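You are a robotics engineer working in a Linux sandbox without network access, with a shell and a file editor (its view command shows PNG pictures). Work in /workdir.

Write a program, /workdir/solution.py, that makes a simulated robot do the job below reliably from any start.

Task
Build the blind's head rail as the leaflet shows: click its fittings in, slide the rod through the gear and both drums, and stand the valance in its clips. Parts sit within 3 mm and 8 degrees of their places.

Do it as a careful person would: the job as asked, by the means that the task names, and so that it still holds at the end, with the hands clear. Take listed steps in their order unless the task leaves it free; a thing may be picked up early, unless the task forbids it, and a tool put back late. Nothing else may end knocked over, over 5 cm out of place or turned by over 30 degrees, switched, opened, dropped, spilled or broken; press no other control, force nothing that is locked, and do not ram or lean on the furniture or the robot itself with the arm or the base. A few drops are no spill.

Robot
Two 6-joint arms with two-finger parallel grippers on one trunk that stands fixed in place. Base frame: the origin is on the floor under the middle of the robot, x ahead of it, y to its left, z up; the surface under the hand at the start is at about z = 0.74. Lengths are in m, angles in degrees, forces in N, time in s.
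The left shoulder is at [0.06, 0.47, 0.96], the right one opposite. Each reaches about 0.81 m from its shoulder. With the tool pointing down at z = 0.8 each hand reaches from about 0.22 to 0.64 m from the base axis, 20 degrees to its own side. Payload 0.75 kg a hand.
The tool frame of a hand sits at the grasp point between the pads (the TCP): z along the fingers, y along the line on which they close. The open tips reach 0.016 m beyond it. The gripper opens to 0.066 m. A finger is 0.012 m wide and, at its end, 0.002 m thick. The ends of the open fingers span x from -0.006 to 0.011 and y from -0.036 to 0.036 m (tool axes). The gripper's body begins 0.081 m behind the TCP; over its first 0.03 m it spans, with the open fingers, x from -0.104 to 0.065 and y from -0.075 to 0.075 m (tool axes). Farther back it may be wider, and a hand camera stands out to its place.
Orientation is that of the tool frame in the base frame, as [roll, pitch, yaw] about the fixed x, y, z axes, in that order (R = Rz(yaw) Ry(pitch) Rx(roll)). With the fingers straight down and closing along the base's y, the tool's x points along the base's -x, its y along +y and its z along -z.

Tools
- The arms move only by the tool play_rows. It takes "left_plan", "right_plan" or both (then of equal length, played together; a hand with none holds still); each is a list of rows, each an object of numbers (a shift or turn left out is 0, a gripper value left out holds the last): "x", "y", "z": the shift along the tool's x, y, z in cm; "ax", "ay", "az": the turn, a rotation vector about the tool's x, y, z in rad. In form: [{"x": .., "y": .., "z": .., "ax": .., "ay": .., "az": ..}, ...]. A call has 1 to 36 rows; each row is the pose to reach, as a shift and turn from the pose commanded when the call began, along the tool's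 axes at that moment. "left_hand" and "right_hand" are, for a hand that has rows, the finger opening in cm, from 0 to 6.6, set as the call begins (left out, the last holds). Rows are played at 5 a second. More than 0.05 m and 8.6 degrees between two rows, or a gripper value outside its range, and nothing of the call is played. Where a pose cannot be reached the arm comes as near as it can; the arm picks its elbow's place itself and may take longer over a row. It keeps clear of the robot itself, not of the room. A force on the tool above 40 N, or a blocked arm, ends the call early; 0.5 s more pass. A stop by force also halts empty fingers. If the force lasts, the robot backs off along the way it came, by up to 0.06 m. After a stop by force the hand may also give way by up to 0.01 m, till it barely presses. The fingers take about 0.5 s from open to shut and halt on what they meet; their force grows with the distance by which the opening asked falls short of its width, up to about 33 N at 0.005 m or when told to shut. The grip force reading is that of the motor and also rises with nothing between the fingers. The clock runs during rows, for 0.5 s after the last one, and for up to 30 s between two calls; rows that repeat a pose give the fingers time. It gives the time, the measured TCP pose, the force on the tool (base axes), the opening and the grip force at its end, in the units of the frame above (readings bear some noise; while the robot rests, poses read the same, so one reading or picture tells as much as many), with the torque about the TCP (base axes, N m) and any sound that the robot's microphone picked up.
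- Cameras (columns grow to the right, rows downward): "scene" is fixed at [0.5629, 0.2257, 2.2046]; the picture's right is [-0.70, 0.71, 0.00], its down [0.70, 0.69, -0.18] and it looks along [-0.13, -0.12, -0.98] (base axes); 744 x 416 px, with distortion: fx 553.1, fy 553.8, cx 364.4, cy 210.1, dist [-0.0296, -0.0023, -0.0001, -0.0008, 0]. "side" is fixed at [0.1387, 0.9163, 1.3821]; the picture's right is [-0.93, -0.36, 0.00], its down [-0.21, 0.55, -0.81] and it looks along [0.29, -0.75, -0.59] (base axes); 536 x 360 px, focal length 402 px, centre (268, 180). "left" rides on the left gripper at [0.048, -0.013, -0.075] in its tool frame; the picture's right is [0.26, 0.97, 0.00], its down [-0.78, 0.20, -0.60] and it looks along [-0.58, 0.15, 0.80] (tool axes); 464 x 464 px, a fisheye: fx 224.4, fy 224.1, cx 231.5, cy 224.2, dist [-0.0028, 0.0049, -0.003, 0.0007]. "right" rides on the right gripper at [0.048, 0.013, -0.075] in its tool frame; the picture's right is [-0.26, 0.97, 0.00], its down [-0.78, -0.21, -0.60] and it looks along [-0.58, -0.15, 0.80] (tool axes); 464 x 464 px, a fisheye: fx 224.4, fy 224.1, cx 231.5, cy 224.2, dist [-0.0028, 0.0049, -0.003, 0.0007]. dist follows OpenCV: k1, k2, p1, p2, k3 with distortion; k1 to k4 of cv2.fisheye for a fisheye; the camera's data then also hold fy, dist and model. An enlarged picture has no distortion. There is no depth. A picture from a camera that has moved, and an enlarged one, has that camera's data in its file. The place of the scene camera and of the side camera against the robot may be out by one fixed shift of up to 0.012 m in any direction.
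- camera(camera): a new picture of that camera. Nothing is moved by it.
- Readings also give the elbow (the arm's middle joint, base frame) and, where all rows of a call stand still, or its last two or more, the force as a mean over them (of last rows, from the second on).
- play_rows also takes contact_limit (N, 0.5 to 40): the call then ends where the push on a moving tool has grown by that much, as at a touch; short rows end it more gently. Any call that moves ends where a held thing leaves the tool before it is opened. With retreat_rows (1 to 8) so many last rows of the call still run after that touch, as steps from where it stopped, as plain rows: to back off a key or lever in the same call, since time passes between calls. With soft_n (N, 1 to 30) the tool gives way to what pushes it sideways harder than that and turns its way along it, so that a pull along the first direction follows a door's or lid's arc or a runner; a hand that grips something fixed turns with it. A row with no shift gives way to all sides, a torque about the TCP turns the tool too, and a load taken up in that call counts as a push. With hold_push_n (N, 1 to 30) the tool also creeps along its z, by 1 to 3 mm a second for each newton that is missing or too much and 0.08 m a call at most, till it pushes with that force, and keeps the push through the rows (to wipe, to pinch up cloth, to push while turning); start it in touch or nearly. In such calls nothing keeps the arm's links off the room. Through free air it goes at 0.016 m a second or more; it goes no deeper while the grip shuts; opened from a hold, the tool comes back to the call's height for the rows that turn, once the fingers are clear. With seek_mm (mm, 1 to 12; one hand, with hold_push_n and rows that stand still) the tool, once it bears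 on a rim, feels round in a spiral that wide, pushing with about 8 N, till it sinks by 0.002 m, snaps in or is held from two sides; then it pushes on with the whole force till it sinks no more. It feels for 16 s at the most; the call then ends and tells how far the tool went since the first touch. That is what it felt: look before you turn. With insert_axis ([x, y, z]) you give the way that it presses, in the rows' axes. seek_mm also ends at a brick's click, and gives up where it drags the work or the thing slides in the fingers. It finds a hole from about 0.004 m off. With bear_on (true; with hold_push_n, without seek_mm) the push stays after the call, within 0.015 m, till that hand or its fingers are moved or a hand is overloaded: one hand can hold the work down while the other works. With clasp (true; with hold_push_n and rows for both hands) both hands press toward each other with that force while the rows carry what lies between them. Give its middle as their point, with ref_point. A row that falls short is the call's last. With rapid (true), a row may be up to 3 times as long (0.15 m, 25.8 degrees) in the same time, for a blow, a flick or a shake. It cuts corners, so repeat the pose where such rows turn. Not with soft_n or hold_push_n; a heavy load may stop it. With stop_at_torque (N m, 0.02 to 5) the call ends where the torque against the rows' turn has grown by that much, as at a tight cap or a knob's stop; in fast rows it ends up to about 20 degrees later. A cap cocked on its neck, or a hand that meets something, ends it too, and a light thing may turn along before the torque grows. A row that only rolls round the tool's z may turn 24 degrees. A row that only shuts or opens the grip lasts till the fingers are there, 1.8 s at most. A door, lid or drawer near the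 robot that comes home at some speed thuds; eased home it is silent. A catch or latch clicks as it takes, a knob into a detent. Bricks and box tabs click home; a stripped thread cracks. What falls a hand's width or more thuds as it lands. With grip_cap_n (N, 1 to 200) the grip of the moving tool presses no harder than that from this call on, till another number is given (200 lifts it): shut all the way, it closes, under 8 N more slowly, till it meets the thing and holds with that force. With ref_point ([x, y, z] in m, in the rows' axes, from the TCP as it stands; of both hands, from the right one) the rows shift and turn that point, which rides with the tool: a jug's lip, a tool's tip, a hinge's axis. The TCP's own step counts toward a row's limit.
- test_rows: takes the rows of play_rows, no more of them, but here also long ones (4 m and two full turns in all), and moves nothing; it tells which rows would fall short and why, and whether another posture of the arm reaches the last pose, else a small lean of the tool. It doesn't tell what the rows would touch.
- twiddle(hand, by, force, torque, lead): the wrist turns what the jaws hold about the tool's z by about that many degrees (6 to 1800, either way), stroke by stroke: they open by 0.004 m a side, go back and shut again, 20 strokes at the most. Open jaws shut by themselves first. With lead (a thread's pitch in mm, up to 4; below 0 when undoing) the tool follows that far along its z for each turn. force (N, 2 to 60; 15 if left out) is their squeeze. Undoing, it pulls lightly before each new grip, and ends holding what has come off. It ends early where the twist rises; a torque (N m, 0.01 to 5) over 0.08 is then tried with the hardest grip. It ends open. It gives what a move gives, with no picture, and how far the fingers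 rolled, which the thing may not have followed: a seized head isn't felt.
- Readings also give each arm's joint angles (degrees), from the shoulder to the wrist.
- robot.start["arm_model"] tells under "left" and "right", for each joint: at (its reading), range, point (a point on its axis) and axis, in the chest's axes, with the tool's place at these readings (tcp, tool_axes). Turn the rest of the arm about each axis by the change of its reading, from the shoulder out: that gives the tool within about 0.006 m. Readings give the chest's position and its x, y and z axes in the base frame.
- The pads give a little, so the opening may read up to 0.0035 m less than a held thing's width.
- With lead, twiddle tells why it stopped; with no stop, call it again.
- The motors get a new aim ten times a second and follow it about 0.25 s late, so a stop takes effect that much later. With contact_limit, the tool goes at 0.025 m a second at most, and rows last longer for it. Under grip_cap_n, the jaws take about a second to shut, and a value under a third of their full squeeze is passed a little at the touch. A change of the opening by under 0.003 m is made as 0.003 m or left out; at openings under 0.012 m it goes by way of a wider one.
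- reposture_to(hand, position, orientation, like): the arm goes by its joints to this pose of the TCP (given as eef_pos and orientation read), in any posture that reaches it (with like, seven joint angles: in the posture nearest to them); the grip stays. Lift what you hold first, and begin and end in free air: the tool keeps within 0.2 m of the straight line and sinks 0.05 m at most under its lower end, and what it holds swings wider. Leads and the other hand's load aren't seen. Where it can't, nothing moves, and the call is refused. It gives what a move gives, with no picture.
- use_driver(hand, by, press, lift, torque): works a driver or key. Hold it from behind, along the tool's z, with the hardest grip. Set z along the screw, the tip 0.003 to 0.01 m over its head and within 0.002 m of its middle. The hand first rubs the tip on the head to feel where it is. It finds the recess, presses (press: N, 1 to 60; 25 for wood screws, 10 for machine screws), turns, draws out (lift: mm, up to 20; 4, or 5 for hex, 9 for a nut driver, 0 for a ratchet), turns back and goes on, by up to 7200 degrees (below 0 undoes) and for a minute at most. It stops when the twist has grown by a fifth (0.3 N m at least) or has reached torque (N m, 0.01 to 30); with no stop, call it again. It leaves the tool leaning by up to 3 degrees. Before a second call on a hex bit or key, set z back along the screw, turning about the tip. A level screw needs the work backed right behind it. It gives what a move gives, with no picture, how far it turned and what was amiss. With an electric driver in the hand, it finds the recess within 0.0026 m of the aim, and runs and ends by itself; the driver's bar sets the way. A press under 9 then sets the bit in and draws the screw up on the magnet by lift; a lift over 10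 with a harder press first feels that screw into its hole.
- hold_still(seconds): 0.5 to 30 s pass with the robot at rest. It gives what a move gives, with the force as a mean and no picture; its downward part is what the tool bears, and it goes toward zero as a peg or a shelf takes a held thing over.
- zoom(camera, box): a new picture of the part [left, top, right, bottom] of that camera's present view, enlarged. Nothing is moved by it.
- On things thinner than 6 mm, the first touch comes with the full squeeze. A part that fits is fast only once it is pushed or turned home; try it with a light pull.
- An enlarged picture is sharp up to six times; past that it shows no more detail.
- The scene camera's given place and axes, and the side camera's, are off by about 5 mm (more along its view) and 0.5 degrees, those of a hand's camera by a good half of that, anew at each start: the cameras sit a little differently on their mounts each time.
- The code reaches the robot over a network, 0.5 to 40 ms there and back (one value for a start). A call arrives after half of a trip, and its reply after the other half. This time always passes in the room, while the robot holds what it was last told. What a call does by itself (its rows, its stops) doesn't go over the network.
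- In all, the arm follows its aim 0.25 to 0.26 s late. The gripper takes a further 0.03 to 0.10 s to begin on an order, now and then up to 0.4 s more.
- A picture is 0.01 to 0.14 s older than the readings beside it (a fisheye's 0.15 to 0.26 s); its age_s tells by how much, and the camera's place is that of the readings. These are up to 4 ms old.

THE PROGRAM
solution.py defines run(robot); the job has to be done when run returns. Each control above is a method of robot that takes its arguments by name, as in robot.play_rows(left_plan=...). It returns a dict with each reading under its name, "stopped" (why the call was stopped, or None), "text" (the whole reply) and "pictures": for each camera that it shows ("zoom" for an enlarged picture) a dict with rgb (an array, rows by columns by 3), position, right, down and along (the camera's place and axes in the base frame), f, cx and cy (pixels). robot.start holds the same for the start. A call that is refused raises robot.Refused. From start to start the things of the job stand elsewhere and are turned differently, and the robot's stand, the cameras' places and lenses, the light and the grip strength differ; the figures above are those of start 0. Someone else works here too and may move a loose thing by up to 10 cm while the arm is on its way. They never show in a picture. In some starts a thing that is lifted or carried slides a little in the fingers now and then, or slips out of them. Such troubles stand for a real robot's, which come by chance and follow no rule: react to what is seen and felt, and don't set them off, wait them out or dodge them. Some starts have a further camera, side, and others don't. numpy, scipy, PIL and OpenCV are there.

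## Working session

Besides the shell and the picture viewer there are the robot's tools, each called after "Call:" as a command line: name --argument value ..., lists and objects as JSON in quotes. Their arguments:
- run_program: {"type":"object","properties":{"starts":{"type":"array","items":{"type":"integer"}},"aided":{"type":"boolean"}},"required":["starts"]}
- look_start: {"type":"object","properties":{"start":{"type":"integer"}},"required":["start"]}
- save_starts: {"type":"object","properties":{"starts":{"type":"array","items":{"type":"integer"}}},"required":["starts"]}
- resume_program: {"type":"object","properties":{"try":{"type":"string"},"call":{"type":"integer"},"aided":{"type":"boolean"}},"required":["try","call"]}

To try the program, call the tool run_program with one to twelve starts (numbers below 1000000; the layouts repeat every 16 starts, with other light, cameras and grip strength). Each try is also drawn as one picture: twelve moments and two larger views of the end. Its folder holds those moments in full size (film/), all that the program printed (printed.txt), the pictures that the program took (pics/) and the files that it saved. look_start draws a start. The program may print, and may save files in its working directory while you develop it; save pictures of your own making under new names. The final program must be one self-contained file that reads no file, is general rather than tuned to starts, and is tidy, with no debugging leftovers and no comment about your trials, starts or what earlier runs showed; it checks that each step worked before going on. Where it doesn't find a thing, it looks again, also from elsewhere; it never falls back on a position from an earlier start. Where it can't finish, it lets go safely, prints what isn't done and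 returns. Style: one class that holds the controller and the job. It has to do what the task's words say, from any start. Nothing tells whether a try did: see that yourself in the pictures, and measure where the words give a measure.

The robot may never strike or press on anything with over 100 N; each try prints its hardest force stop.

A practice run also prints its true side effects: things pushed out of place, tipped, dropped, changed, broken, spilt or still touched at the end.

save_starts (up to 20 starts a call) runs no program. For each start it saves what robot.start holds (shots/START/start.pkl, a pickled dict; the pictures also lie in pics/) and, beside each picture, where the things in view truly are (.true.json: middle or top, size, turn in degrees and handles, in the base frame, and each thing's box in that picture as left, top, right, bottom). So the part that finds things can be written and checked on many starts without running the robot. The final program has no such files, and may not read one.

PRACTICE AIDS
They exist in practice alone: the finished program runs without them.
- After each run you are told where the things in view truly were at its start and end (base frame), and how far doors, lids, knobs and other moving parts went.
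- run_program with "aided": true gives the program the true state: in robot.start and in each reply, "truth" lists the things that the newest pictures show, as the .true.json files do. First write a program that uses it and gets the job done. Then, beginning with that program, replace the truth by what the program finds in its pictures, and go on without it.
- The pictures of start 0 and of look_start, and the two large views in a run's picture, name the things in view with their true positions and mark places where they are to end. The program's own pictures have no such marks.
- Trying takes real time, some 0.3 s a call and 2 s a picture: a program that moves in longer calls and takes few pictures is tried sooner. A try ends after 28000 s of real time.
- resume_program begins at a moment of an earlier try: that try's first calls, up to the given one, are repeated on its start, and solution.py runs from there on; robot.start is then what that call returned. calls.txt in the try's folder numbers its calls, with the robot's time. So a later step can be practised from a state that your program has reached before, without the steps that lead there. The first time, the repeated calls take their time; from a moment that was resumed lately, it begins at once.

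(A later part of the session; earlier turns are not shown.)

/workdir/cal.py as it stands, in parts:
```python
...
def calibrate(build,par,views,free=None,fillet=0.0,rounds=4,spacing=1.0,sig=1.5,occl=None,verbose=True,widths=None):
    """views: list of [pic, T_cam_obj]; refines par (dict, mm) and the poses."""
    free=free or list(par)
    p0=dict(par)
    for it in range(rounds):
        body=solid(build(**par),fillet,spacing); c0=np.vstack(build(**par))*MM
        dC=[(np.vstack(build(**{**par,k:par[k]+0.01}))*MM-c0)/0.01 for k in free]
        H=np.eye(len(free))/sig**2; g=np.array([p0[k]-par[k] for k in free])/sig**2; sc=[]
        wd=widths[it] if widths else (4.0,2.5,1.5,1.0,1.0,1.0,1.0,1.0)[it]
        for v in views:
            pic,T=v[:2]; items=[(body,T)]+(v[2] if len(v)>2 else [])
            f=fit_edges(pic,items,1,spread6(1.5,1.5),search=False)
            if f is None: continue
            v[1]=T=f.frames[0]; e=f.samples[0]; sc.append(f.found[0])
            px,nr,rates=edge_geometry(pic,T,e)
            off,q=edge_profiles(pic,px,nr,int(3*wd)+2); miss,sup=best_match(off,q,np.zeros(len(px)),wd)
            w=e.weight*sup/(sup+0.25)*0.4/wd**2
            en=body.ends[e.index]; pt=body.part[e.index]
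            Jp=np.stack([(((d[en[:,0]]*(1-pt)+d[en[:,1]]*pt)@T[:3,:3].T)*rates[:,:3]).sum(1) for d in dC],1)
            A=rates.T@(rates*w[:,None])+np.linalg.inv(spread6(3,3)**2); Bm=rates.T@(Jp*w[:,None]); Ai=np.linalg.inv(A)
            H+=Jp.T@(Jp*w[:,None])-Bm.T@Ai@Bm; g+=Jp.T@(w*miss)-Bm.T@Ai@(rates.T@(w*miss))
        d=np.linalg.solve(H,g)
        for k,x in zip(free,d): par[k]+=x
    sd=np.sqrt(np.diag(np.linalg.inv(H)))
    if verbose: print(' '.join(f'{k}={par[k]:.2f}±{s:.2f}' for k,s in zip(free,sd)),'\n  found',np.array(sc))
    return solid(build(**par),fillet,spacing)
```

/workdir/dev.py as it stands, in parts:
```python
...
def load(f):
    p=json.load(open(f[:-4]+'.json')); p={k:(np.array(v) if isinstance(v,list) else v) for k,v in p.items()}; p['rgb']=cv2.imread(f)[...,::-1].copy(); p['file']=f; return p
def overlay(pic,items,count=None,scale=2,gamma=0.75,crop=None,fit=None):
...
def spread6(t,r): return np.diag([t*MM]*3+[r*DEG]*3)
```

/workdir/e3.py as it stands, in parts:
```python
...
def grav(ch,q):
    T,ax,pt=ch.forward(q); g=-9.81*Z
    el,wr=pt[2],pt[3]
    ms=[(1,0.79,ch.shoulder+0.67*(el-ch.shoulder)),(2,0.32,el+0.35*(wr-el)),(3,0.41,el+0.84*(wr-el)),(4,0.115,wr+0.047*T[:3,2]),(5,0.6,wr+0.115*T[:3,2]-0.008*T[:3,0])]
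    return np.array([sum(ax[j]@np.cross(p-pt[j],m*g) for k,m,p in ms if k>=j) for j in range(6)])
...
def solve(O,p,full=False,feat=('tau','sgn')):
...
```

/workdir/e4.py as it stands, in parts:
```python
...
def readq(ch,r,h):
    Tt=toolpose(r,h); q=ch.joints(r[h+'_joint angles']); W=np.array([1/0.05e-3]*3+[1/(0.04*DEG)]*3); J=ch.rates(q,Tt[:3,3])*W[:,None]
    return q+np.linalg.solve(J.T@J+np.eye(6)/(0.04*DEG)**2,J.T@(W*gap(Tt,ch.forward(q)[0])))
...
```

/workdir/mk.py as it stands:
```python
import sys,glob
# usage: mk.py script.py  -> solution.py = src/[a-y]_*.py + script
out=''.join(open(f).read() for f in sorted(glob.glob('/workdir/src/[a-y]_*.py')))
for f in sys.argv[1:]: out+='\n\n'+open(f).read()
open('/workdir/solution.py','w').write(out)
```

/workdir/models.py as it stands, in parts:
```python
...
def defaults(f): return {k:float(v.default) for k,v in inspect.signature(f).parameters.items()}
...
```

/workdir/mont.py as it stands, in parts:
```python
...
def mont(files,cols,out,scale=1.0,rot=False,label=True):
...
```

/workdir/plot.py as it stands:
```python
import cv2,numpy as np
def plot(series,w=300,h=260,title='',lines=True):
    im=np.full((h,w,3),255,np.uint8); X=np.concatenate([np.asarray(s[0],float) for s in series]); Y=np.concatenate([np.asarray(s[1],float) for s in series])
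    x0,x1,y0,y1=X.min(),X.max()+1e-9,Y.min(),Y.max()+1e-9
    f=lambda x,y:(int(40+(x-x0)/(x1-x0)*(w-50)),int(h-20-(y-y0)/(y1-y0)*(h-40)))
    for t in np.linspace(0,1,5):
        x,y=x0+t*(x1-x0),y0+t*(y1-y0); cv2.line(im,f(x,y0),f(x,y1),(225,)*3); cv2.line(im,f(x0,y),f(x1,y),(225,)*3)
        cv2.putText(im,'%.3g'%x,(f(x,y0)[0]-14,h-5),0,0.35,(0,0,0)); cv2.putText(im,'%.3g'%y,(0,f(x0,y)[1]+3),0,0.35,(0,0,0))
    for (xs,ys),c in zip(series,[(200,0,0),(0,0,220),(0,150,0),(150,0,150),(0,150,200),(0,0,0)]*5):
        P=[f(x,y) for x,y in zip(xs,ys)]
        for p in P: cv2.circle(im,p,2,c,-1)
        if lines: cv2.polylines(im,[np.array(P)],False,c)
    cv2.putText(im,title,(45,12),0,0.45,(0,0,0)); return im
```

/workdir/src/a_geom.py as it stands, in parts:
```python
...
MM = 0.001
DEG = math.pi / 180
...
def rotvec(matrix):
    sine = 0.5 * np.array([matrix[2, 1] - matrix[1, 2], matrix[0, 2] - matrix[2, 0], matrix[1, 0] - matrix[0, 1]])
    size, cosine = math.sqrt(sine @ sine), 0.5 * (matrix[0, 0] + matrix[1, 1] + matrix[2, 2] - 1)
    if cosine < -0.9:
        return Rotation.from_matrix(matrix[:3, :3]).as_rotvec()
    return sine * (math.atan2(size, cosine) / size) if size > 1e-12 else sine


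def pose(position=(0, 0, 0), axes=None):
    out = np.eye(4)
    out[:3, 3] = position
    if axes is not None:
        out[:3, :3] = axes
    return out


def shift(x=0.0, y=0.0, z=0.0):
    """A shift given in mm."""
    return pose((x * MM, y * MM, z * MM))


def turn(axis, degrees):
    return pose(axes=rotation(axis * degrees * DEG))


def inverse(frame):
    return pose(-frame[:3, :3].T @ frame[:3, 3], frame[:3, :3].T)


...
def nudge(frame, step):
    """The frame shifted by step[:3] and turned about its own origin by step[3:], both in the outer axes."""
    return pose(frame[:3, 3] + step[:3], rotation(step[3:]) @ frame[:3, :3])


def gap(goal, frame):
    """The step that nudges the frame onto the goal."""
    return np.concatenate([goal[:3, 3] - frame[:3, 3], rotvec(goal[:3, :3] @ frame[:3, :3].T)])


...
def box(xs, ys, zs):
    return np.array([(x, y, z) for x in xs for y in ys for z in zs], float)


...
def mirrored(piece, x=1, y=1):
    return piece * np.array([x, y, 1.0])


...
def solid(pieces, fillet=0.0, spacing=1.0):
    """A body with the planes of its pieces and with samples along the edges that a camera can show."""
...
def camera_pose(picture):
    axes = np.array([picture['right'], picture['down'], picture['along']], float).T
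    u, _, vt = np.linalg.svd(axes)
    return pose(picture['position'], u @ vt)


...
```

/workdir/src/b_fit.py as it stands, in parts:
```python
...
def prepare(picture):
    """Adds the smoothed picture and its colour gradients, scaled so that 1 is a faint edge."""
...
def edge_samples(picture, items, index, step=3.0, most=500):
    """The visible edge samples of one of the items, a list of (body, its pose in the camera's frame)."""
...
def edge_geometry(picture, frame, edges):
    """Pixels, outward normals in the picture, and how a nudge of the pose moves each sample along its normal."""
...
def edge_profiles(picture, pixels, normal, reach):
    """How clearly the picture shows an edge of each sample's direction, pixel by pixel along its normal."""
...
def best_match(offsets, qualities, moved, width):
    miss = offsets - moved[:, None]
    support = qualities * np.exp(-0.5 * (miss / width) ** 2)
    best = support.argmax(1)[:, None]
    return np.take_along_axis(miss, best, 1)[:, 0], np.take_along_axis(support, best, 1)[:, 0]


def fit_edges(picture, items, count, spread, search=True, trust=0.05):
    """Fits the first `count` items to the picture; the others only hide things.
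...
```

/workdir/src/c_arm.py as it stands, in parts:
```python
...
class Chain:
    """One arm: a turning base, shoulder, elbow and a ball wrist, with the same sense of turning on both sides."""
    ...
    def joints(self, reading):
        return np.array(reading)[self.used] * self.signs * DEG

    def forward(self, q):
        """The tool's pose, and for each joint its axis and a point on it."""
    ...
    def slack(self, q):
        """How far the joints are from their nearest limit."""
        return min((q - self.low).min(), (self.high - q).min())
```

View /workdir/v/m.png

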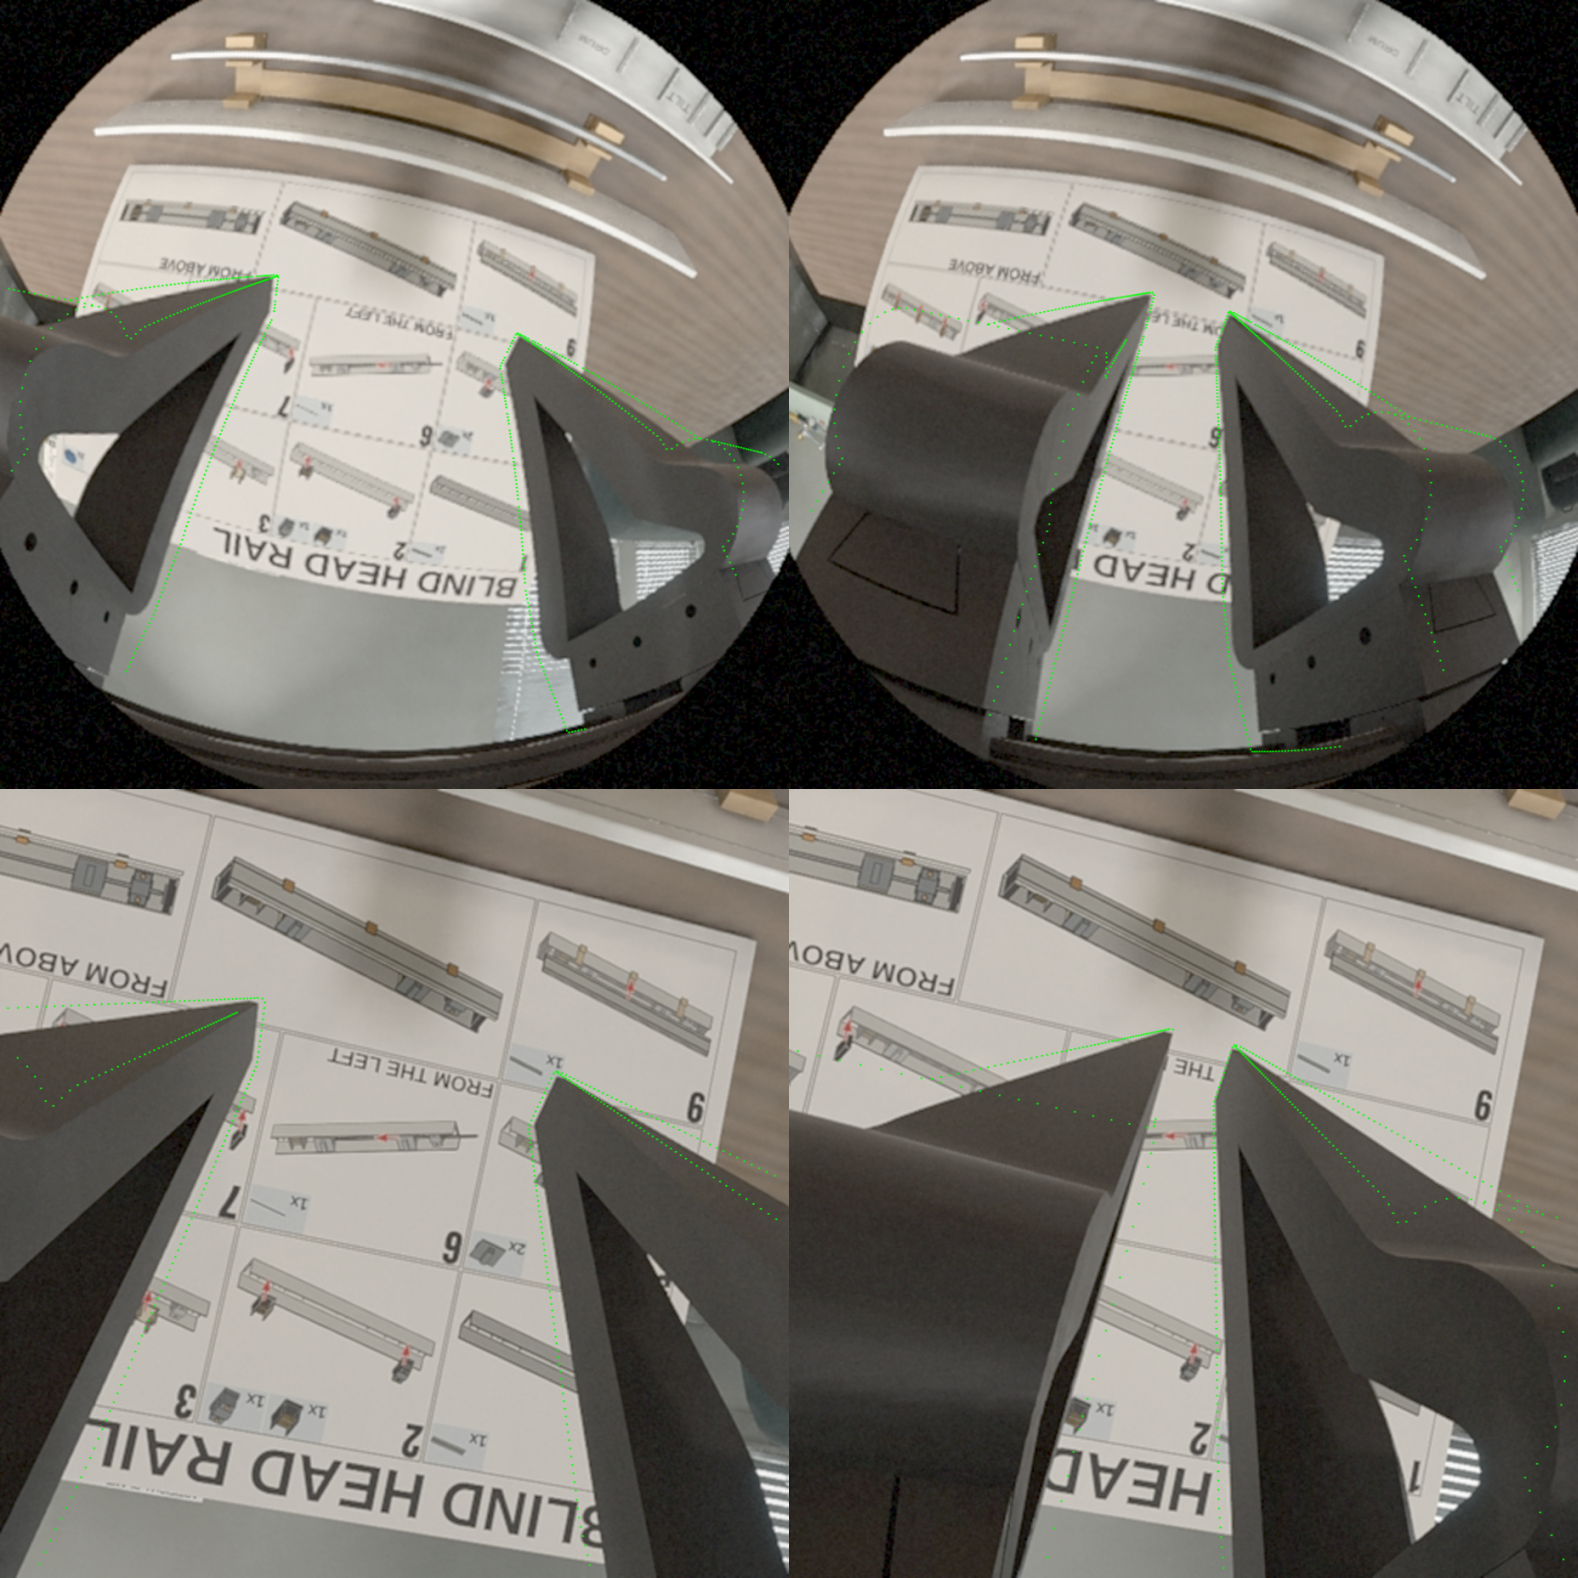

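View /workdir/v/m2.png

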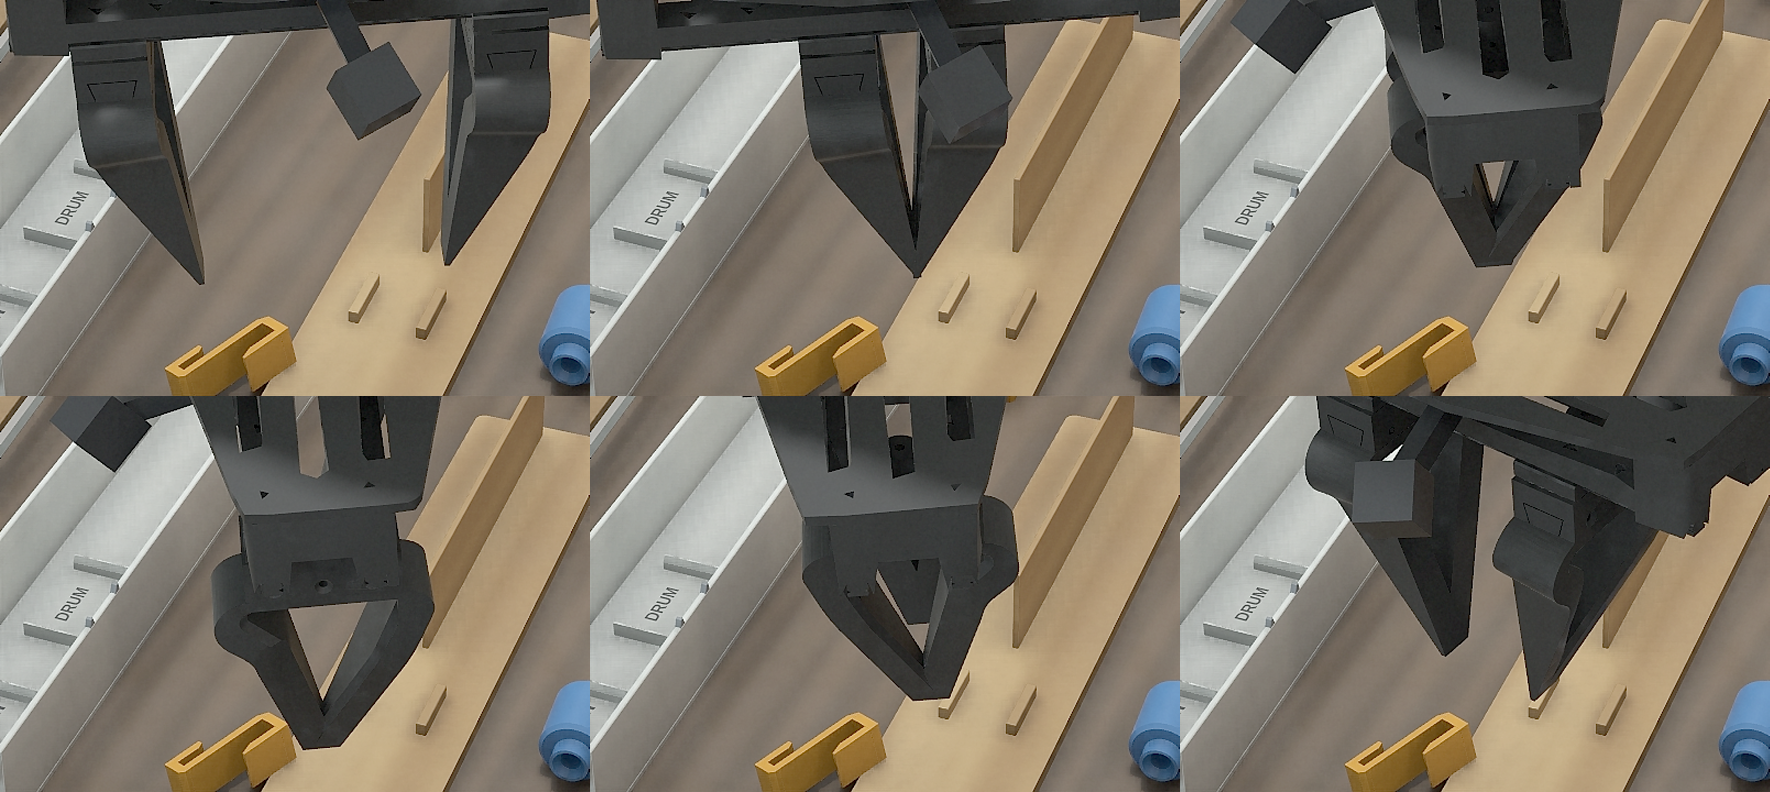

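```bash
cd /workdir && cat > cal2.py <<'EOF'
from models import *
def calibrate2(build,par,groups,free=None,widths=(6,4,3,2,1.5,1,1,1),sig=3.0,spacing=1.0,fillet=0.0,occl=None):
    """groups: list of dict(views=[(pic,T_cam_body0,args)],prior=6x6 spread in body frame, x=np.zeros(6))"""
    free=free or list(par); p0=dict(par)
    for wd in widths:
        H=np.eye(len(free))/sig**2; g=np.array([p0[k]-par[k] for k in free])/sig**2; cache={}; keep=[]; sc=[]
        for G in groups:
            P=np.linalg.inv(G['prior']@G['prior'].T); A=P.copy(); a=-P@G['x']; B=np.zeros((6,len(free)))
            for pic,T0,args,*rest in G['views']:
                if args not in cache:
                    c0=np.vstack(build(*args,**par))*MM
                    cache[args]=(solid(build(*args,**par),fillet,spacing),[(np.vstack(build(*args,**{**par,k:par[k]+0.01}))*MM-c0)/0.01 for k in free])
                body,dC=cache[args]; T=T0@nudge(np.eye(4),G['x']); prepare(pic)
                e=edge_samples(pic,[(body,T)]+(rest[0] if rest else []),0,2.5,600)
                if len(e.points)<5: continue
                px,nr,rates=edge_geometry(pic,T,e); w_=wd*G.get('zoom',1)*pic.get('wd',1)
                off,q=edge_profiles(pic,px,nr,int(3*w_)+2); miss,sup=best_match(off,q,np.zeros(len(px)),w_)
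                w=e.weight*sup/(sup+0.25)*0.3/w_**2; sc.append(np.average(sup,weights=e.weight))
                en=body.ends[e.index]; pt=body.part[e.index]
                Jp=np.stack([(((d[en[:,0]]*(1-pt)+d[en[:,1]]*pt)@T[:3,:3].T)*rates[:,:3]).sum(1) for d in dC],1)
                J=rates@np.kron(np.eye(2),T0[:3,:3])
                A+=J.T@(J*w[:,None]); a+=J.T@(w*miss); B+=J.T@(Jp*w[:,None]); H+=Jp.T@(Jp*w[:,None]); g+=Jp.T@(w*miss)
            Ai=np.linalg.inv(A); H-=B.T@Ai@B; g-=B.T@Ai@a; keep.append((Ai,a,B))
        d=np.linalg.solve(H,g)
        for k,x in zip(free,d): par[k]+=x
        for G,(Ai,a,B) in zip(groups,keep): G['x']=G['x']+Ai@(a-B@d)
    sd=np.sqrt(np.diag(np.linalg.inv(H)))
    print(' '.join(f'{k}={par[k]:.2f}±{s:.2f}' for k,s in zip(free,sd)),'\n found',np.array(sc))
EOF
cat > t6.py <<'EOF'
from cal2 import *
def finger(zt=16,tx0=-3.5,tx1=8.5,tt=0.8,x1=20,z1=-38,lean=12,y1o=20.5,x0=-24,z0=-40,cx=21,cz=-52,cr=9,yo=25,x2=-28,g=0.0):
    yi=lambda z:g+lean/100*(zt-z)
    ys=lambda z:g+tt+(y1o-tt)*(zt-z)/(zt-z1)
    tip=box((tx0,tx1),(g,g+tt),(zt,))
    front=[(x1,yi(z1),z1),(x1,ys(z1),z1)]; back=[(x0,yi(z0),z0),(x0,ys(z0),z0)]
    a=np.arange(24)*np.pi/12
    bump=np.array([(cx+cr*np.sin(t),y,cz+cr*np.cos(t)) for t in a for y in (yi(cz+cr*np.cos(t)),yo)])
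    base=np.array([(x,y,z) for x,z in ((x0,z0),(x1,z1),(x2,-56),(cx,-56)) for y in (yi(z),min(ys(z),yo))])
    return [np.vstack([tip,front,back]),bump,base]
def hand(w,**p):
    F=finger(**p); return [f+[0,w/2,0] for f in F]+[mirrored(f+[0,w/2,0],1,-1) for f in F]
def toolpose(r,h): return pose(r[h+'_eef_pos'],Rotation.from_euler('xyz',r[h+'_orientation'],degrees=True).as_matrix())
if __name__=='__main__':
    st,log=pickle.load(open('runs/009_start0/log.pkl','rb'))
    par=defaults(finger)
    V=[]
    for r,p,z in log[6:]:
        z['wd']=2
        for pic in (p,z): V.append((pic,inverse(camera_pose(pic))@toolpose(r,'left'),(round(r['left_grip_width']/MM,1),)))
    G=[dict(views=V,prior=spread6(2.5,0.3),x=np.zeros(6))]
    for i in range(16):
        s=pickle.load(open(f'shots/{i}/start.pkl','rb'))
        for h in ('left','right'):
            pic=s['pictures'][h]; G.append(dict(views=[(pic,inverse(camera_pose(pic))@toolpose(s,h),(66.0,))],prior=spread6(2,0.3),x=np.zeros(6)))
    calibrate2(hand,par,G[:1],[k for k in par if k not in('zt','tx0')],widths=(8,6,4,3,2,1.5,1,1))
    print(G[0]['x'][:3]/MM,G[0]['x'][3:]/DEG)
    body=solid(hand(66,**par))
    for g in G[1:]:
        pic,T,_=g['views'][0]; f=fit_edges(pic,[(body,T)],1,spread6(2.5,0.4)); g['x']=np.kron(np.eye(2),T[:3,:3].T)@gap(f.frames[0],T)
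    calibrate2(hand,par,G,None,widths=(2,1.5,1,1,1,1))
    Xs=np.array([g['x'] for g in G]); print(Xs[0,:3]/MM,Xs[:,:3].mean(0)/MM,Xs[:,:3].std(0)/MM,Xs[:,3:].mean(0)/DEG,Xs[:,3:].std(0)/DEG)
    out=[overlay(p,[(solid(hand(*a,**par)),T@nudge(np.eye(4),g['x']))],scale=1.3,gamma=0.5) for g,k in ((G[0],0),(G[0],6),(G[0],3),(G[0],11),(G[4],0),(G[9],0)) for p,T,a in [g['views'][k]]]
    mont(out,3,'v/m.png',1); pickle.dump(par,open('finger.pkl','wb'))
EOF
python3 t6.py
```

```text
tx1=6.71±0.23 tt=0.59±0.25 x1=17.27±0.30 z1=-35.88±0.56 lean=9.61±0.12 y1o=24.03±0.27 x0=-22.97±0.92 z0=-40.97±2.60 cx=20.25±0.32 cz=-51.73±0.11 cr=7.75±0.05 yo=23.84±0.12 x2=-27.43±0.41 g=-0.06±0.06 
 found [0.51 0.76 0.52 0.76 0.51 0.77 0.47 0.7  0.42 0.65 0.26 0.36]
[ 2.55 -0.62 -2.95] [-0.11  0.46 -0.28]
zt=15.65±0.18 tx0=-1.41±0.35 tx1=9.00±0.35 tt=0.10±0.17 x1=19.22±0.48 z1=-38.54±1.84 lean=9.77±0.12 y1o=25.71±0.89 x0=-22.90±0.78 z0=-44.61±2.02 cx=21.10±0.35 cz=-51.32±0.05 cr=7.79±0.03 yo=24.16±0.11 x2=-26.27±0.38 g=-0.11±0.05 
 found [0.5  0.77 0.49 0.76 0.49 0.76 0.46 0.69 0.41 0.65 0.23 0.35 0.48 0.49 0.48 0.46 0.47 0.43 0.41 0.47 0.46 0.48 0.46 0.48 0.46 0.44 0.41 0.46 0.48 0.49 0.43 0.49 0.53 0.4  0.51 0.45 0.49 0.45 0.48
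 0.46 0.41 0.48 0.48 0.47]
[ 0.76 -0.61 -3.05] [0.12 0.14 0.6 ] [2.46 1.65 3.44] [-0.    0.03 -0.04] [0.15 0.17 0.13]
```

View /workdir/v/m.png

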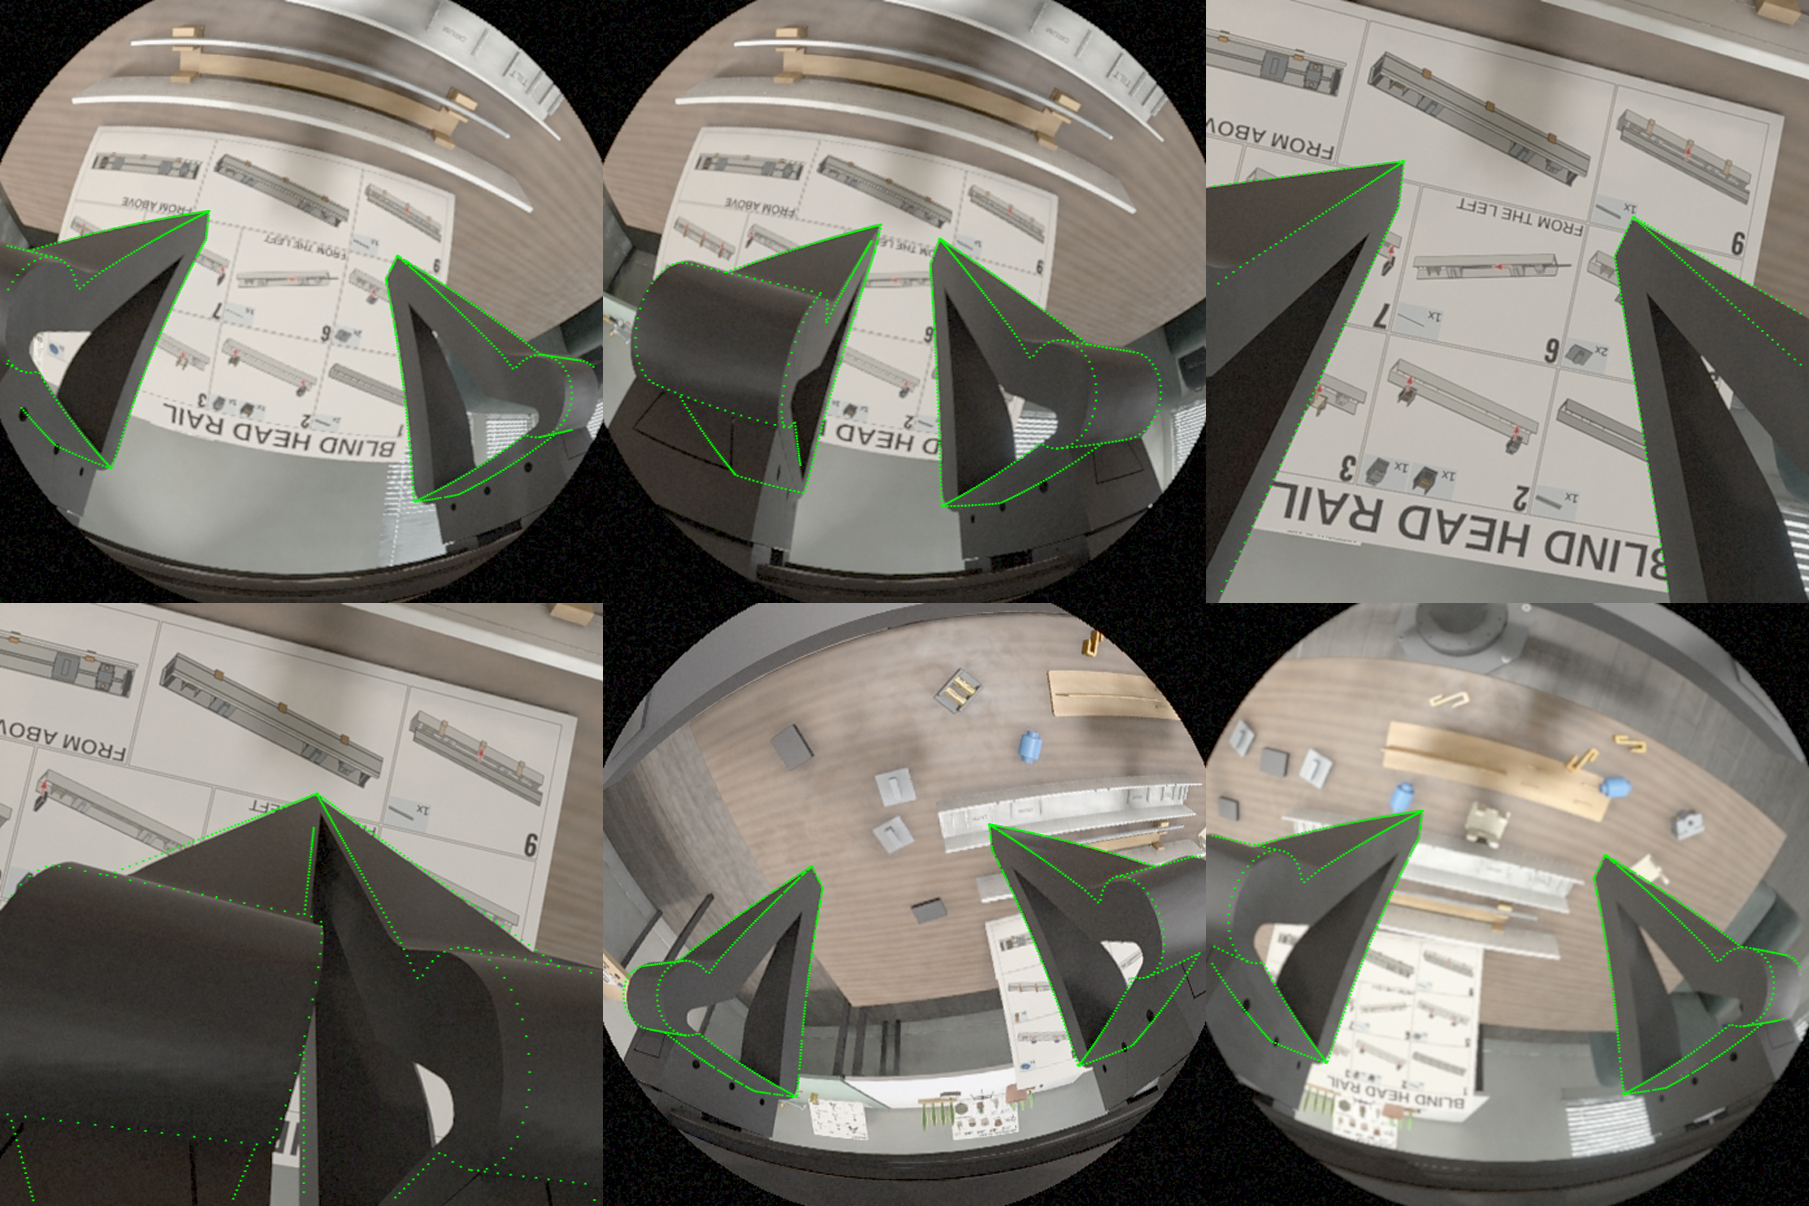

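```bash
cd /workdir && cat > x2.py <<'EOF'
import pickle
DOWN=np.diag([-1.,1,-1])
def slim(r): return {k:v for k,v in r.items() if k not in('pictures','truth')}
def toolpose(r,h): return pose(r[h+'_eef_pos'],Rotation.from_euler('xyz',r[h+'_orientation'],degrees=True).as_matrix())
def row(c,T):
    d=inverse(c)@T; r=rotvec(d[:3,:3]); return dict(x=100*d[0,3],y=100*d[1,3],z=100*d[2,3],ax=r[0],ay=r[1],az=r[2])
def run(robot):
    log=[]; st=robot.start; h='left'
    ch=Chain(st['arm_model'][h],st['chest position'])
    S=Record(cmd=toolpose(st,h))
    def rec(tag,r): log.append((tag,S.cmd.copy(),slim(r))); return r
    def go(tag,Ts,**kw):
        r=robot.play_rows(left_plan=[row(S.cmd,T) for T in Ts],**kw); S.cmd=Ts[-1]
        if r['stopped']: print(tag,r['stopped'])
        return rec(tag,r)
    robot.reposture_to(hand='right',position=[0.2,-0.7,1.05],orientation=[180,0,120])
    T=pose([0.33,0.3,0.95],DOWN)
    r=robot.reposture_to(hand=h,position=list(T[:3,3]),orientation=[180,0,180]); S.cmd=T; rec('repo',r)
    q0=ch.solve(T,ch.joints(r['left_joint angles']))
    robot.hold_still(seconds=15)
    for k in range(6): go('zero',[S.cmd])
    for k in range(12): go('tiny',[T@shift(0.002*(-1)**k)])
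    for k in range(12): go('small',[T@shift(0,0,0.3*(-1)**k)])
    for k in range(12): go('outback',[T@shift(0,0,2),T,T,T])
    for k in range(12):
        rec('repo0',robot.reposture_to(hand=h,position=list(T[:3,3]),orientation=[180,0,180])); S.cmd=T
    rng=np.random.default_rng(int(1000*st['left_eef_pos'][0])); q=q0; n=0
    while n<45:
        G=pose([rng.uniform(0.25,0.6),rng.uniform(0,0.75),rng.uniform(0.9,1.0)])@turn(Z,rng.uniform(-180,180))@turn(Y,rng.choice([0,rng.uniform(-50,50)]))@pose(axes=DOWN)
        g=ch.solve(G,np.array([0,0,0,0,1.2,0]))
        if g is None or g[4]<0.25 or ch.slack(g)<0.1 or g[2]<25*DEG: continue
        m=int(max(np.abs(g-q).max()/(5*DEG),np.linalg.norm(G[:3,3]-S.cmd[:3,3])/0.03))+1
        Ts=[ch.forward(q+(g-q)*(i+1)/m)[0] for i in range(m)]
        if m>33 or min(t[2,3] for t in Ts)<0.88 or max(t[0,3] for t in Ts)>0.6 or min(t[0,3] for t in Ts)<0.25: continue
        if max(np.linalg.norm(gap(a,b)[3:]) for a,b in zip(Ts,[S.cmd]+Ts))>8.4*DEG or max(np.linalg.norm(gap(a,b)[:3]) for a,b in zip(Ts,[S.cmd]+Ts))>0.049: continue
        t=robot.test_rows(left_plan=[row(S.cmd,x) for x in Ts])['text']
        if 'every row' not in t: print(t[:200],g/DEG); continue
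        go('far',Ts+[G]*3); rec('still',robot.hold_still(seconds=1.5)); q=g; n+=1
    for d in np.arange(0.57,0.61,0.004):
        G=pose([0.06+d,0.47,0.76],DOWN); print(round(d,3),robot.test_rows(left_plan=[row(S.cmd,T),row(S.cmd,pose([0.5,0.47,0.8],DOWN)),row(S.cmd,G)])['text'][:150])
    pickle.dump((slim(st),log),open('log.pkl','wb'))
EOF
python3 mk.py x2.py
```

```text
(no output)
```

Call:
run_program --starts '[0,2]'

```text
start 0: the program ran to its end; ended at 368 s after 203 calls; force stops 0; side effects: none; picture: runs/013_start0/film.png
truly, at the start (base frame, m): head rail middle [0.52, 0.11, 0.761], turned -90.0 degrees; ladder drum middle [0.374, -0.014, 0.753], turned 166.0 degrees; ladder drum middle [0.318, 0.22, 0.753], turned -87.0 degrees; tilt rod middle [0.59, 0.122, 0.759], turned -87.0 degrees; valance middle [0.633, 0.124, 0.772], turned -87.0 degrees; tilt gear middle [0.423, 0.43, 0.753], turned -68.0 degrees; cord lock middle [0.546, -0.302, 0.756], turned -121.0 degrees; drum cradle middle [0.508, 0.479, 0.757], turned 2.0 degrees; drum cover middle [0.388, -0.107, 0.75], turned -49.0 degrees; end plate middle [0.493, -0.199, 0.745], turned 130.0 degrees; drum cradle middle [0.412, 0.539, 0.757], turned -33.0 degrees; drum cover middle [0.406, -0.225, 0.75], turned 82.0 degrees; end plate middle [0.307, -0.063, 0.745], turned 61.0 degrees; valance clip middle [0.43, 0.279, 0.751], turned 1.0 degrees; valance clip middle [0.448, 0.006, 0.748], turned -170.0 degrees; valance clip middle [0.315, 0.088, 0.748], turned -75.0 degrees
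truly, at the end (base frame, m): head rail middle [0.52, 0.11, 0.761], turned -90.0 degrees; ladder drum middle [0.374, -0.014, 0.753], turned 166.0 degrees; ladder drum middle [0.318, 0.22, 0.753], turned -87.0 degrees; tilt rod middle [0.59, 0.122, 0.759], turned -87.0 degrees; valance middle [0.633, 0.124, 0.772], turned -87.0 degrees; tilt gear middle [0.423, 0.43, 0.753], turned -68.0 degrees; cord lock middle [0.546, -0.302, 0.756], turned -121.0 degrees; drum cradle middle [0.508, 0.479, 0.757], turned 2.0 degrees; drum cover middle [0.388, -0.107, 0.75], turned -49.0 degrees; end plate middle [0.493, -0.199, 0.745], turned 130.0 degrees; drum cradle middle [0.412, 0.539, 0.757], turned -33.0 degrees; drum cover middle [0.406, -0.225, 0.75], turned 82.0 degrees; end plate middle [0.307, -0.063, 0.745], turned 61.0 degrees; valance clip middle [0.43, 0.279, 0.751], turned 1.0 degrees; valance clip middle [0.448, 0.006, 0.748], turned -170.0 degrees; valance clip middle [0.315, 0.088, 0.748], turned -75.0 degrees
0.57 every row is in reach
0.574 every row is in reach
0.578 every row is in reach
0.582 every row is in reach
0.586 every row is in reach
0.59 every row is in reach
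0.594 every row is in reach
0.598 every row is in reach
0.602 left hand would fall short: row 3 (row 3: joint 2 at its end (1 is at the shoulder); short by 0.003 m and 0.0 degrees; no clear posture reaches the la
0.606 left hand would fall short: row 3 (row 3: joint 2 at its end (1 is at the shoulder); short by 0.007 m and 0.0 degrees; no clear posture reaches the la
0.61 left hand would fall short: row 3 (row 3: joint 2 at its end (1 is at the shoulder); short by 0.011 m and 0.0 degrees; no clear posture reaches the la

start 2: the program ran to its end; ended at 368 s after 210 calls; force stops 0; side effects: none; picture: runs/013_start2/film.png
truly, at the start (base frame, m): head rail middle [0.518, 0.245, 0.761], turned -90.0 degrees; ladder drum middle [0.308, 0.348, 0.753], turned 124.0 degrees; ladder drum middle [0.301, 0.587, 0.753], turned 116.0 degrees; tilt rod middle [0.595, 0.229, 0.759], turned -89.0 degrees; valance middle [0.638, 0.23, 0.772], turned -89.0 degrees; tilt gear middle [0.659, 0.51, 0.753], turned 76.0 degrees; cord lock middle [0.466, -0.087, 0.756], turned -53.0 degrees; drum cradle middle [0.441, 0.692, 0.757], turned 148.0 degrees; drum cover middle [0.322, -0.144, 0.75], turned 132.0 degrees; end plate middle [0.642, -0.085, 0.745], turned 7.0 degrees; drum cradle middle [0.352, 0.687, 0.757], turned -159.0 degrees; drum cover middle [0.328, 0.029, 0.75], turned 22.0 degrees; end plate middle [0.358, 0.128, 0.745], turned 96.0 degrees; valance clip middle [0.329, 0.221, 0.748], turned 20.0 degrees; valance clip middle [0.423, 0.567, 0.748], turned -25.0 degrees; valance clip middle [0.448, 0.326, 0.751], turned -21.0 degrees
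truly, at the end (base frame, m): head rail middle [0.518, 0.245, 0.761], turned -90.0 degrees; ladder drum middle [0.308, 0.348, 0.753], turned 124.0 degrees; ladder drum middle [0.301, 0.587, 0.753], turned 116.0 degrees; tilt rod middle [0.595, 0.229, 0.759], turned -89.0 degrees; valance middle [0.638, 0.23, 0.772], turned -89.0 degrees; tilt gear middle [0.659, 0.51, 0.753], turned 76.0 degrees; cord lock middle [0.466, -0.087, 0.756], turned -53.0 degrees; drum cradle middle [0.441, 0.692, 0.757], turned 148.0 degrees; drum cover middle [0.322, -0.144, 0.75], turned 132.0 degrees; end plate middle [0.642, -0.085, 0.745], turned 7.0 degrees; drum cradle middle [0.352, 0.687, 0.757], turned -159.0 degrees; drum cover middle [0.328, 0.029, 0.75], turned 22.0 degrees; end plate middle [0.358, 0.128, 0.745], turned 96.0 degrees; valance clip middle [0.329, 0.221, 0.748], turned 20.0 degrees; valance clip middle [0.423, 0.567, 0.748], turned -25.0 degrees; valance clip middle [0.448, 0.326, 0.751], turned -21.0 degrees
er); short by 0.004 m and 39.0 degrees; another posture of the arm reaches the last pose) [-46.56334815   9.38319309 109.40060296   9.07792659  31.32380062
 164.20960954]
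left hand would fall short: row 29, 30, 31 (row 29: joint 6 at its end (1 is at the shoulder); short by 0.003 m and 51.0 degrees; another posture of the arm reaches the last pose) [-10.21889719  12.15637675 103.7791014   32.80441675  49.84095899
 107.45722216]
left hand would fall short: row 25, 26, 27, 28, 29, 30, 31, 32, 33 (row 25: joint 6 at its end (1 is at the shoulder); short by 0.006 m and 105.0 degrees; another posture of the arm reaches the last p [  29.20576886  -18.05733028  133.0149702     0.           65.04236009
 -116.99864293]
left hand would fall short: row 32, 33 (row 32: joint 6 at its end (1 is at the shoulder); short by 0.004 m and 85.0 degrees; another posture of the arm reaches the last pose) [ -22.39982431   24.63052877   90.93951428   41.87245528   83.73446676
 -120.57513185]
left hand would fall short: row 27, 28, 29, 30, 31, 32, 33 (row 27: joint 6 at its end (1 is at the shoulder); short by 0.002 m and 130.0 degrees; another posture of the arm reaches the last pose) [-1.93884137e+01 -1.93491011e+00  1.06436102e+02  4.48860454e-02
  7.55113498e+01  7.38962334e+01]
left hand would fall short: row 24, 25, 26, 27 (row 24: joint 6 at its end (1 is at the shoulder); short by 0.003 m and 142.0 degrees; another posture of the arm reaches the last pose) [-30.33182639  36.42790137  64.13761073  -0.37098455  79.08880583
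  46.55159211]
left hand would fall short: row 23, 24 (row 23: joint 6 at its end (1 is at the shoulder); short by 0.004 m and 52.0 degrees; another posture of the arm reaches the last pose) [  46.3910758    -4.51062346  125.71202057    0.           58.79860289
 -136.29819872]
0.57 every row is in reach
0.574 every row is in reach
0.578 every row is in reach
0.582 every row is in reach
0.586 every row is in reach
0.59 every row is in reach
0.594 every row is in reach
0.598 every row is in reach
0.602 left hand would fall short: row 3 (row 3: joint 2 at its end (1 is at the shoulder); short by 0.004 m and 0.0 degrees; no clear posture reaches the la
0.606 left hand would fall short: row 3 (row 3: joint 2 at its end (1 is at the shoulder); short by 0.008 m and 0.0 degrees; no clear posture reaches the la
0.61 left hand would fall short: row 3 (row 3: joint 2 at its end (1 is at the shoulder); short by 0.012 m and 0.0 degrees; no clear posture reaches the la
```

```bash
cd /workdir && cat > e7.py <<'EOF'
from e4 import *
from e3 import grav
from plot import plot
A=[[] for _ in range(12)]
for s in (0,2):
    st,log=pickle.load(open(f'runs/013_start{s}/log.pkl','rb')); ch=Chain(st['arm_model']['left'],st['chest position'])
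    Q=np.array([readq(ch,r,'left') for _,_,r in log]); C=np.array([ch.solve(c,q) for (_,c,_),q in zip(log,Q)])
    print(Q[0]/DEG)
    for tag in ('zero','tiny','small','outback','repo0'):
        I=[i for i,l in enumerate(log) if l[0]==tag]; print(tag,'sd',(Q-C)[I].std(0)/DEG,'q4',(Q-C)[I,3]/DEG,'q5',(Q-C)[I,4]/DEG,'t',np.diff([log[i][2]['time'] for i in I]).mean())
    I=[i for i,l in enumerate(log) if l[0]=='still']
    I=[i for i in I if np.abs(Q[i]-C[i]).max()<6*DEG]; print(len(I))
    G=np.array([grav(ch,Q[i]) for i in I]); D=np.array([np.sign(C[i]-C[i-2]) for i in I]); E=(Q-C)[I]/DEG
    print('settle after far',np.abs(Q[I]-Q[np.array(I)-1]).mean(0)/DEG)
    for j in range(6):
        M=np.stack([G[:,j] if j else 0*G[:,0],D[:,j],np.ones(len(I))],1); c=np.linalg.lstsq(M,E[:,j],rcond=None)[0]
        print(j,'deg/Nm %.3f fric %.3f const %.3f'%tuple(c),'res %.3f'%(E[:,j]-M@c).std())
        A[j].append((G[:,j] if j else Q[I,0],E[:,j]-c[1]*D[:,j])); A[6+j].append(((C[I]-C[np.array(I)-2])[:,j]/DEG,E[:,j]-c[0]*G[:,j]))
mont([plot(a,lines=False) for a in A],6,'v/m.png')
EOF
python3 e7.py
```

```text
[-32.57  -2.24 115.55   0.05  68.07 -32.59]
zero sd [0.01 0.01 0.01 0.01 0.01 0.01] q4 [0.08 0.07 0.07 0.08 0.07 0.07] q5 [0.06 0.08 0.08 0.08 0.09 0.09] t 0.7200000000000003
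tiny sd [0.01 0.03 0.02 0.01 0.01 0.  ] q4 [0.08 0.08 0.08 0.08 0.08 0.08 0.08 0.08 0.09 0.11 0.11 0.11] q5 [0.09 0.09 0.1  0.1  0.1  0.1  0.08 0.08 0.1  0.07 0.07 0.07] t 0.7181818181818184
small sd [0.01 0.03 0.04 0.01 0.07 0.01] q4 [0.13 0.13 0.13 0.13 0.13 0.13 0.13 0.13 0.1  0.12 0.12 0.11] q5 [ 0.09 -0.01  0.1  -0.01  0.1  -0.    0.12 -0.    0.05 -0.1   0.01 -0.06] t 0.718181818181818
outback sd [0.01 0.01 0.02 0.02 0.09 0.03] q4 [0.13 0.11 0.08 0.08 0.08 0.08 0.08 0.08 0.08 0.09 0.09 0.09] q5 [-0.12 -0.01  0.05  0.05  0.06 -0.17 -0.17 -0.16 -0.17 -0.16 -0.16 -0.16] t 1.3272727272727274
repo0 sd [0.01 0.02 0.03 0.   0.01 0.  ] q4 [0.09 0.09 0.09 0.09 0.09 0.09 0.09 0.09 0.09 0.1  0.1  0.1 ] q5 [-0.15 -0.15 -0.15 -0.15 -0.14 -0.14 -0.16 -0.16 -0.18 -0.18 -0.18 -0.18] t 0.727272727272728
45
settle after far [0.01 0.03 0.07 0.01 0.02 0.01]
0 deg/Nm 0.000 fric -0.220 const -0.029 res 0.170
1 deg/Nm 0.136 fric -0.538 const 0.152 res 0.187
2 deg/Nm 0.314 fric -0.321 const -0.479 res 0.262
3 deg/Nm 0.928 fric -0.126 const 0.026 res 0.129
4 deg/Nm 0.172 fric -0.112 const -0.046 res 0.212
5 deg/Nm 59.781 fric -0.275 const -0.020 res 0.198
[-31.84  -2.   115.39  -0.2   68.22 -31.43]
zero sd [0.01 0.01 0.01 0.01 0.01 0.01] q4 [-0.21 -0.19 -0.19 -0.2  -0.2  -0.2 ] q5 [0.25 0.25 0.25 0.25 0.23 0.23] t 0.7600000000000001
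tiny sd [0.01 0.02 0.02 0.   0.01 0.01] q4 [-0.2  -0.2  -0.2  -0.2  -0.2  -0.2  -0.2  -0.2  -0.2  -0.21 -0.21 -0.19] q5 [0.25 0.25 0.25 0.25 0.26 0.26 0.27 0.24 0.24 0.25 0.25 0.21] t 0.7545454545454543
small sd [0.01 0.05 0.05 0.01 0.06 0.  ] q4 [-0.19 -0.19 -0.19 -0.19 -0.19 -0.19 -0.2  -0.2  -0.2  -0.2  -0.2  -0.22] q5 [0.28 0.16 0.32 0.2  0.32 0.2  0.33 0.21 0.33 0.22 0.33 0.31] t 0.7454545454545457
outback sd [0.01 0.04 0.02 0.01 0.1  0.03] q4 [-0.23 -0.22 -0.22 -0.2  -0.2  -0.2  -0.19 -0.19 -0.2  -0.2  -0.18 -0.19] q5 [0.21 0.37 0.2  0.37 0.24 0.22 0.05 0.04 0.25 0.25 0.25 0.27] t 1.3454545454545452
repo0 sd [0.   0.02 0.01 0.01 0.01 0.02] q4 [-0.18 -0.18 -0.18 -0.18 -0.18 -0.21 -0.21 -0.21 -0.21 -0.19 -0.19 -0.19] q5 [0.27 0.3  0.31 0.31 0.31 0.31 0.29 0.29 0.3  0.27 0.27 0.27] t 0.7454545454545457
45
settle after far [0.02 0.03 0.06 0.02 0.02 0.02]
0 deg/Nm 0.000 fric -0.240 const 0.039 res 0.194
1 deg/Nm 0.204 fric -0.627 const -0.315 res 0.240
2 deg/Nm 0.096 fric -0.480 const 0.217 res 0.285
3 deg/Nm 0.423 fric -0.114 const -0.028 res 0.110
4 deg/Nm 0.361 fric -0.091 const -0.028 res 0.203
5 deg/Nm 27.311 fric -0.328 const 0.085 res 0.235
```

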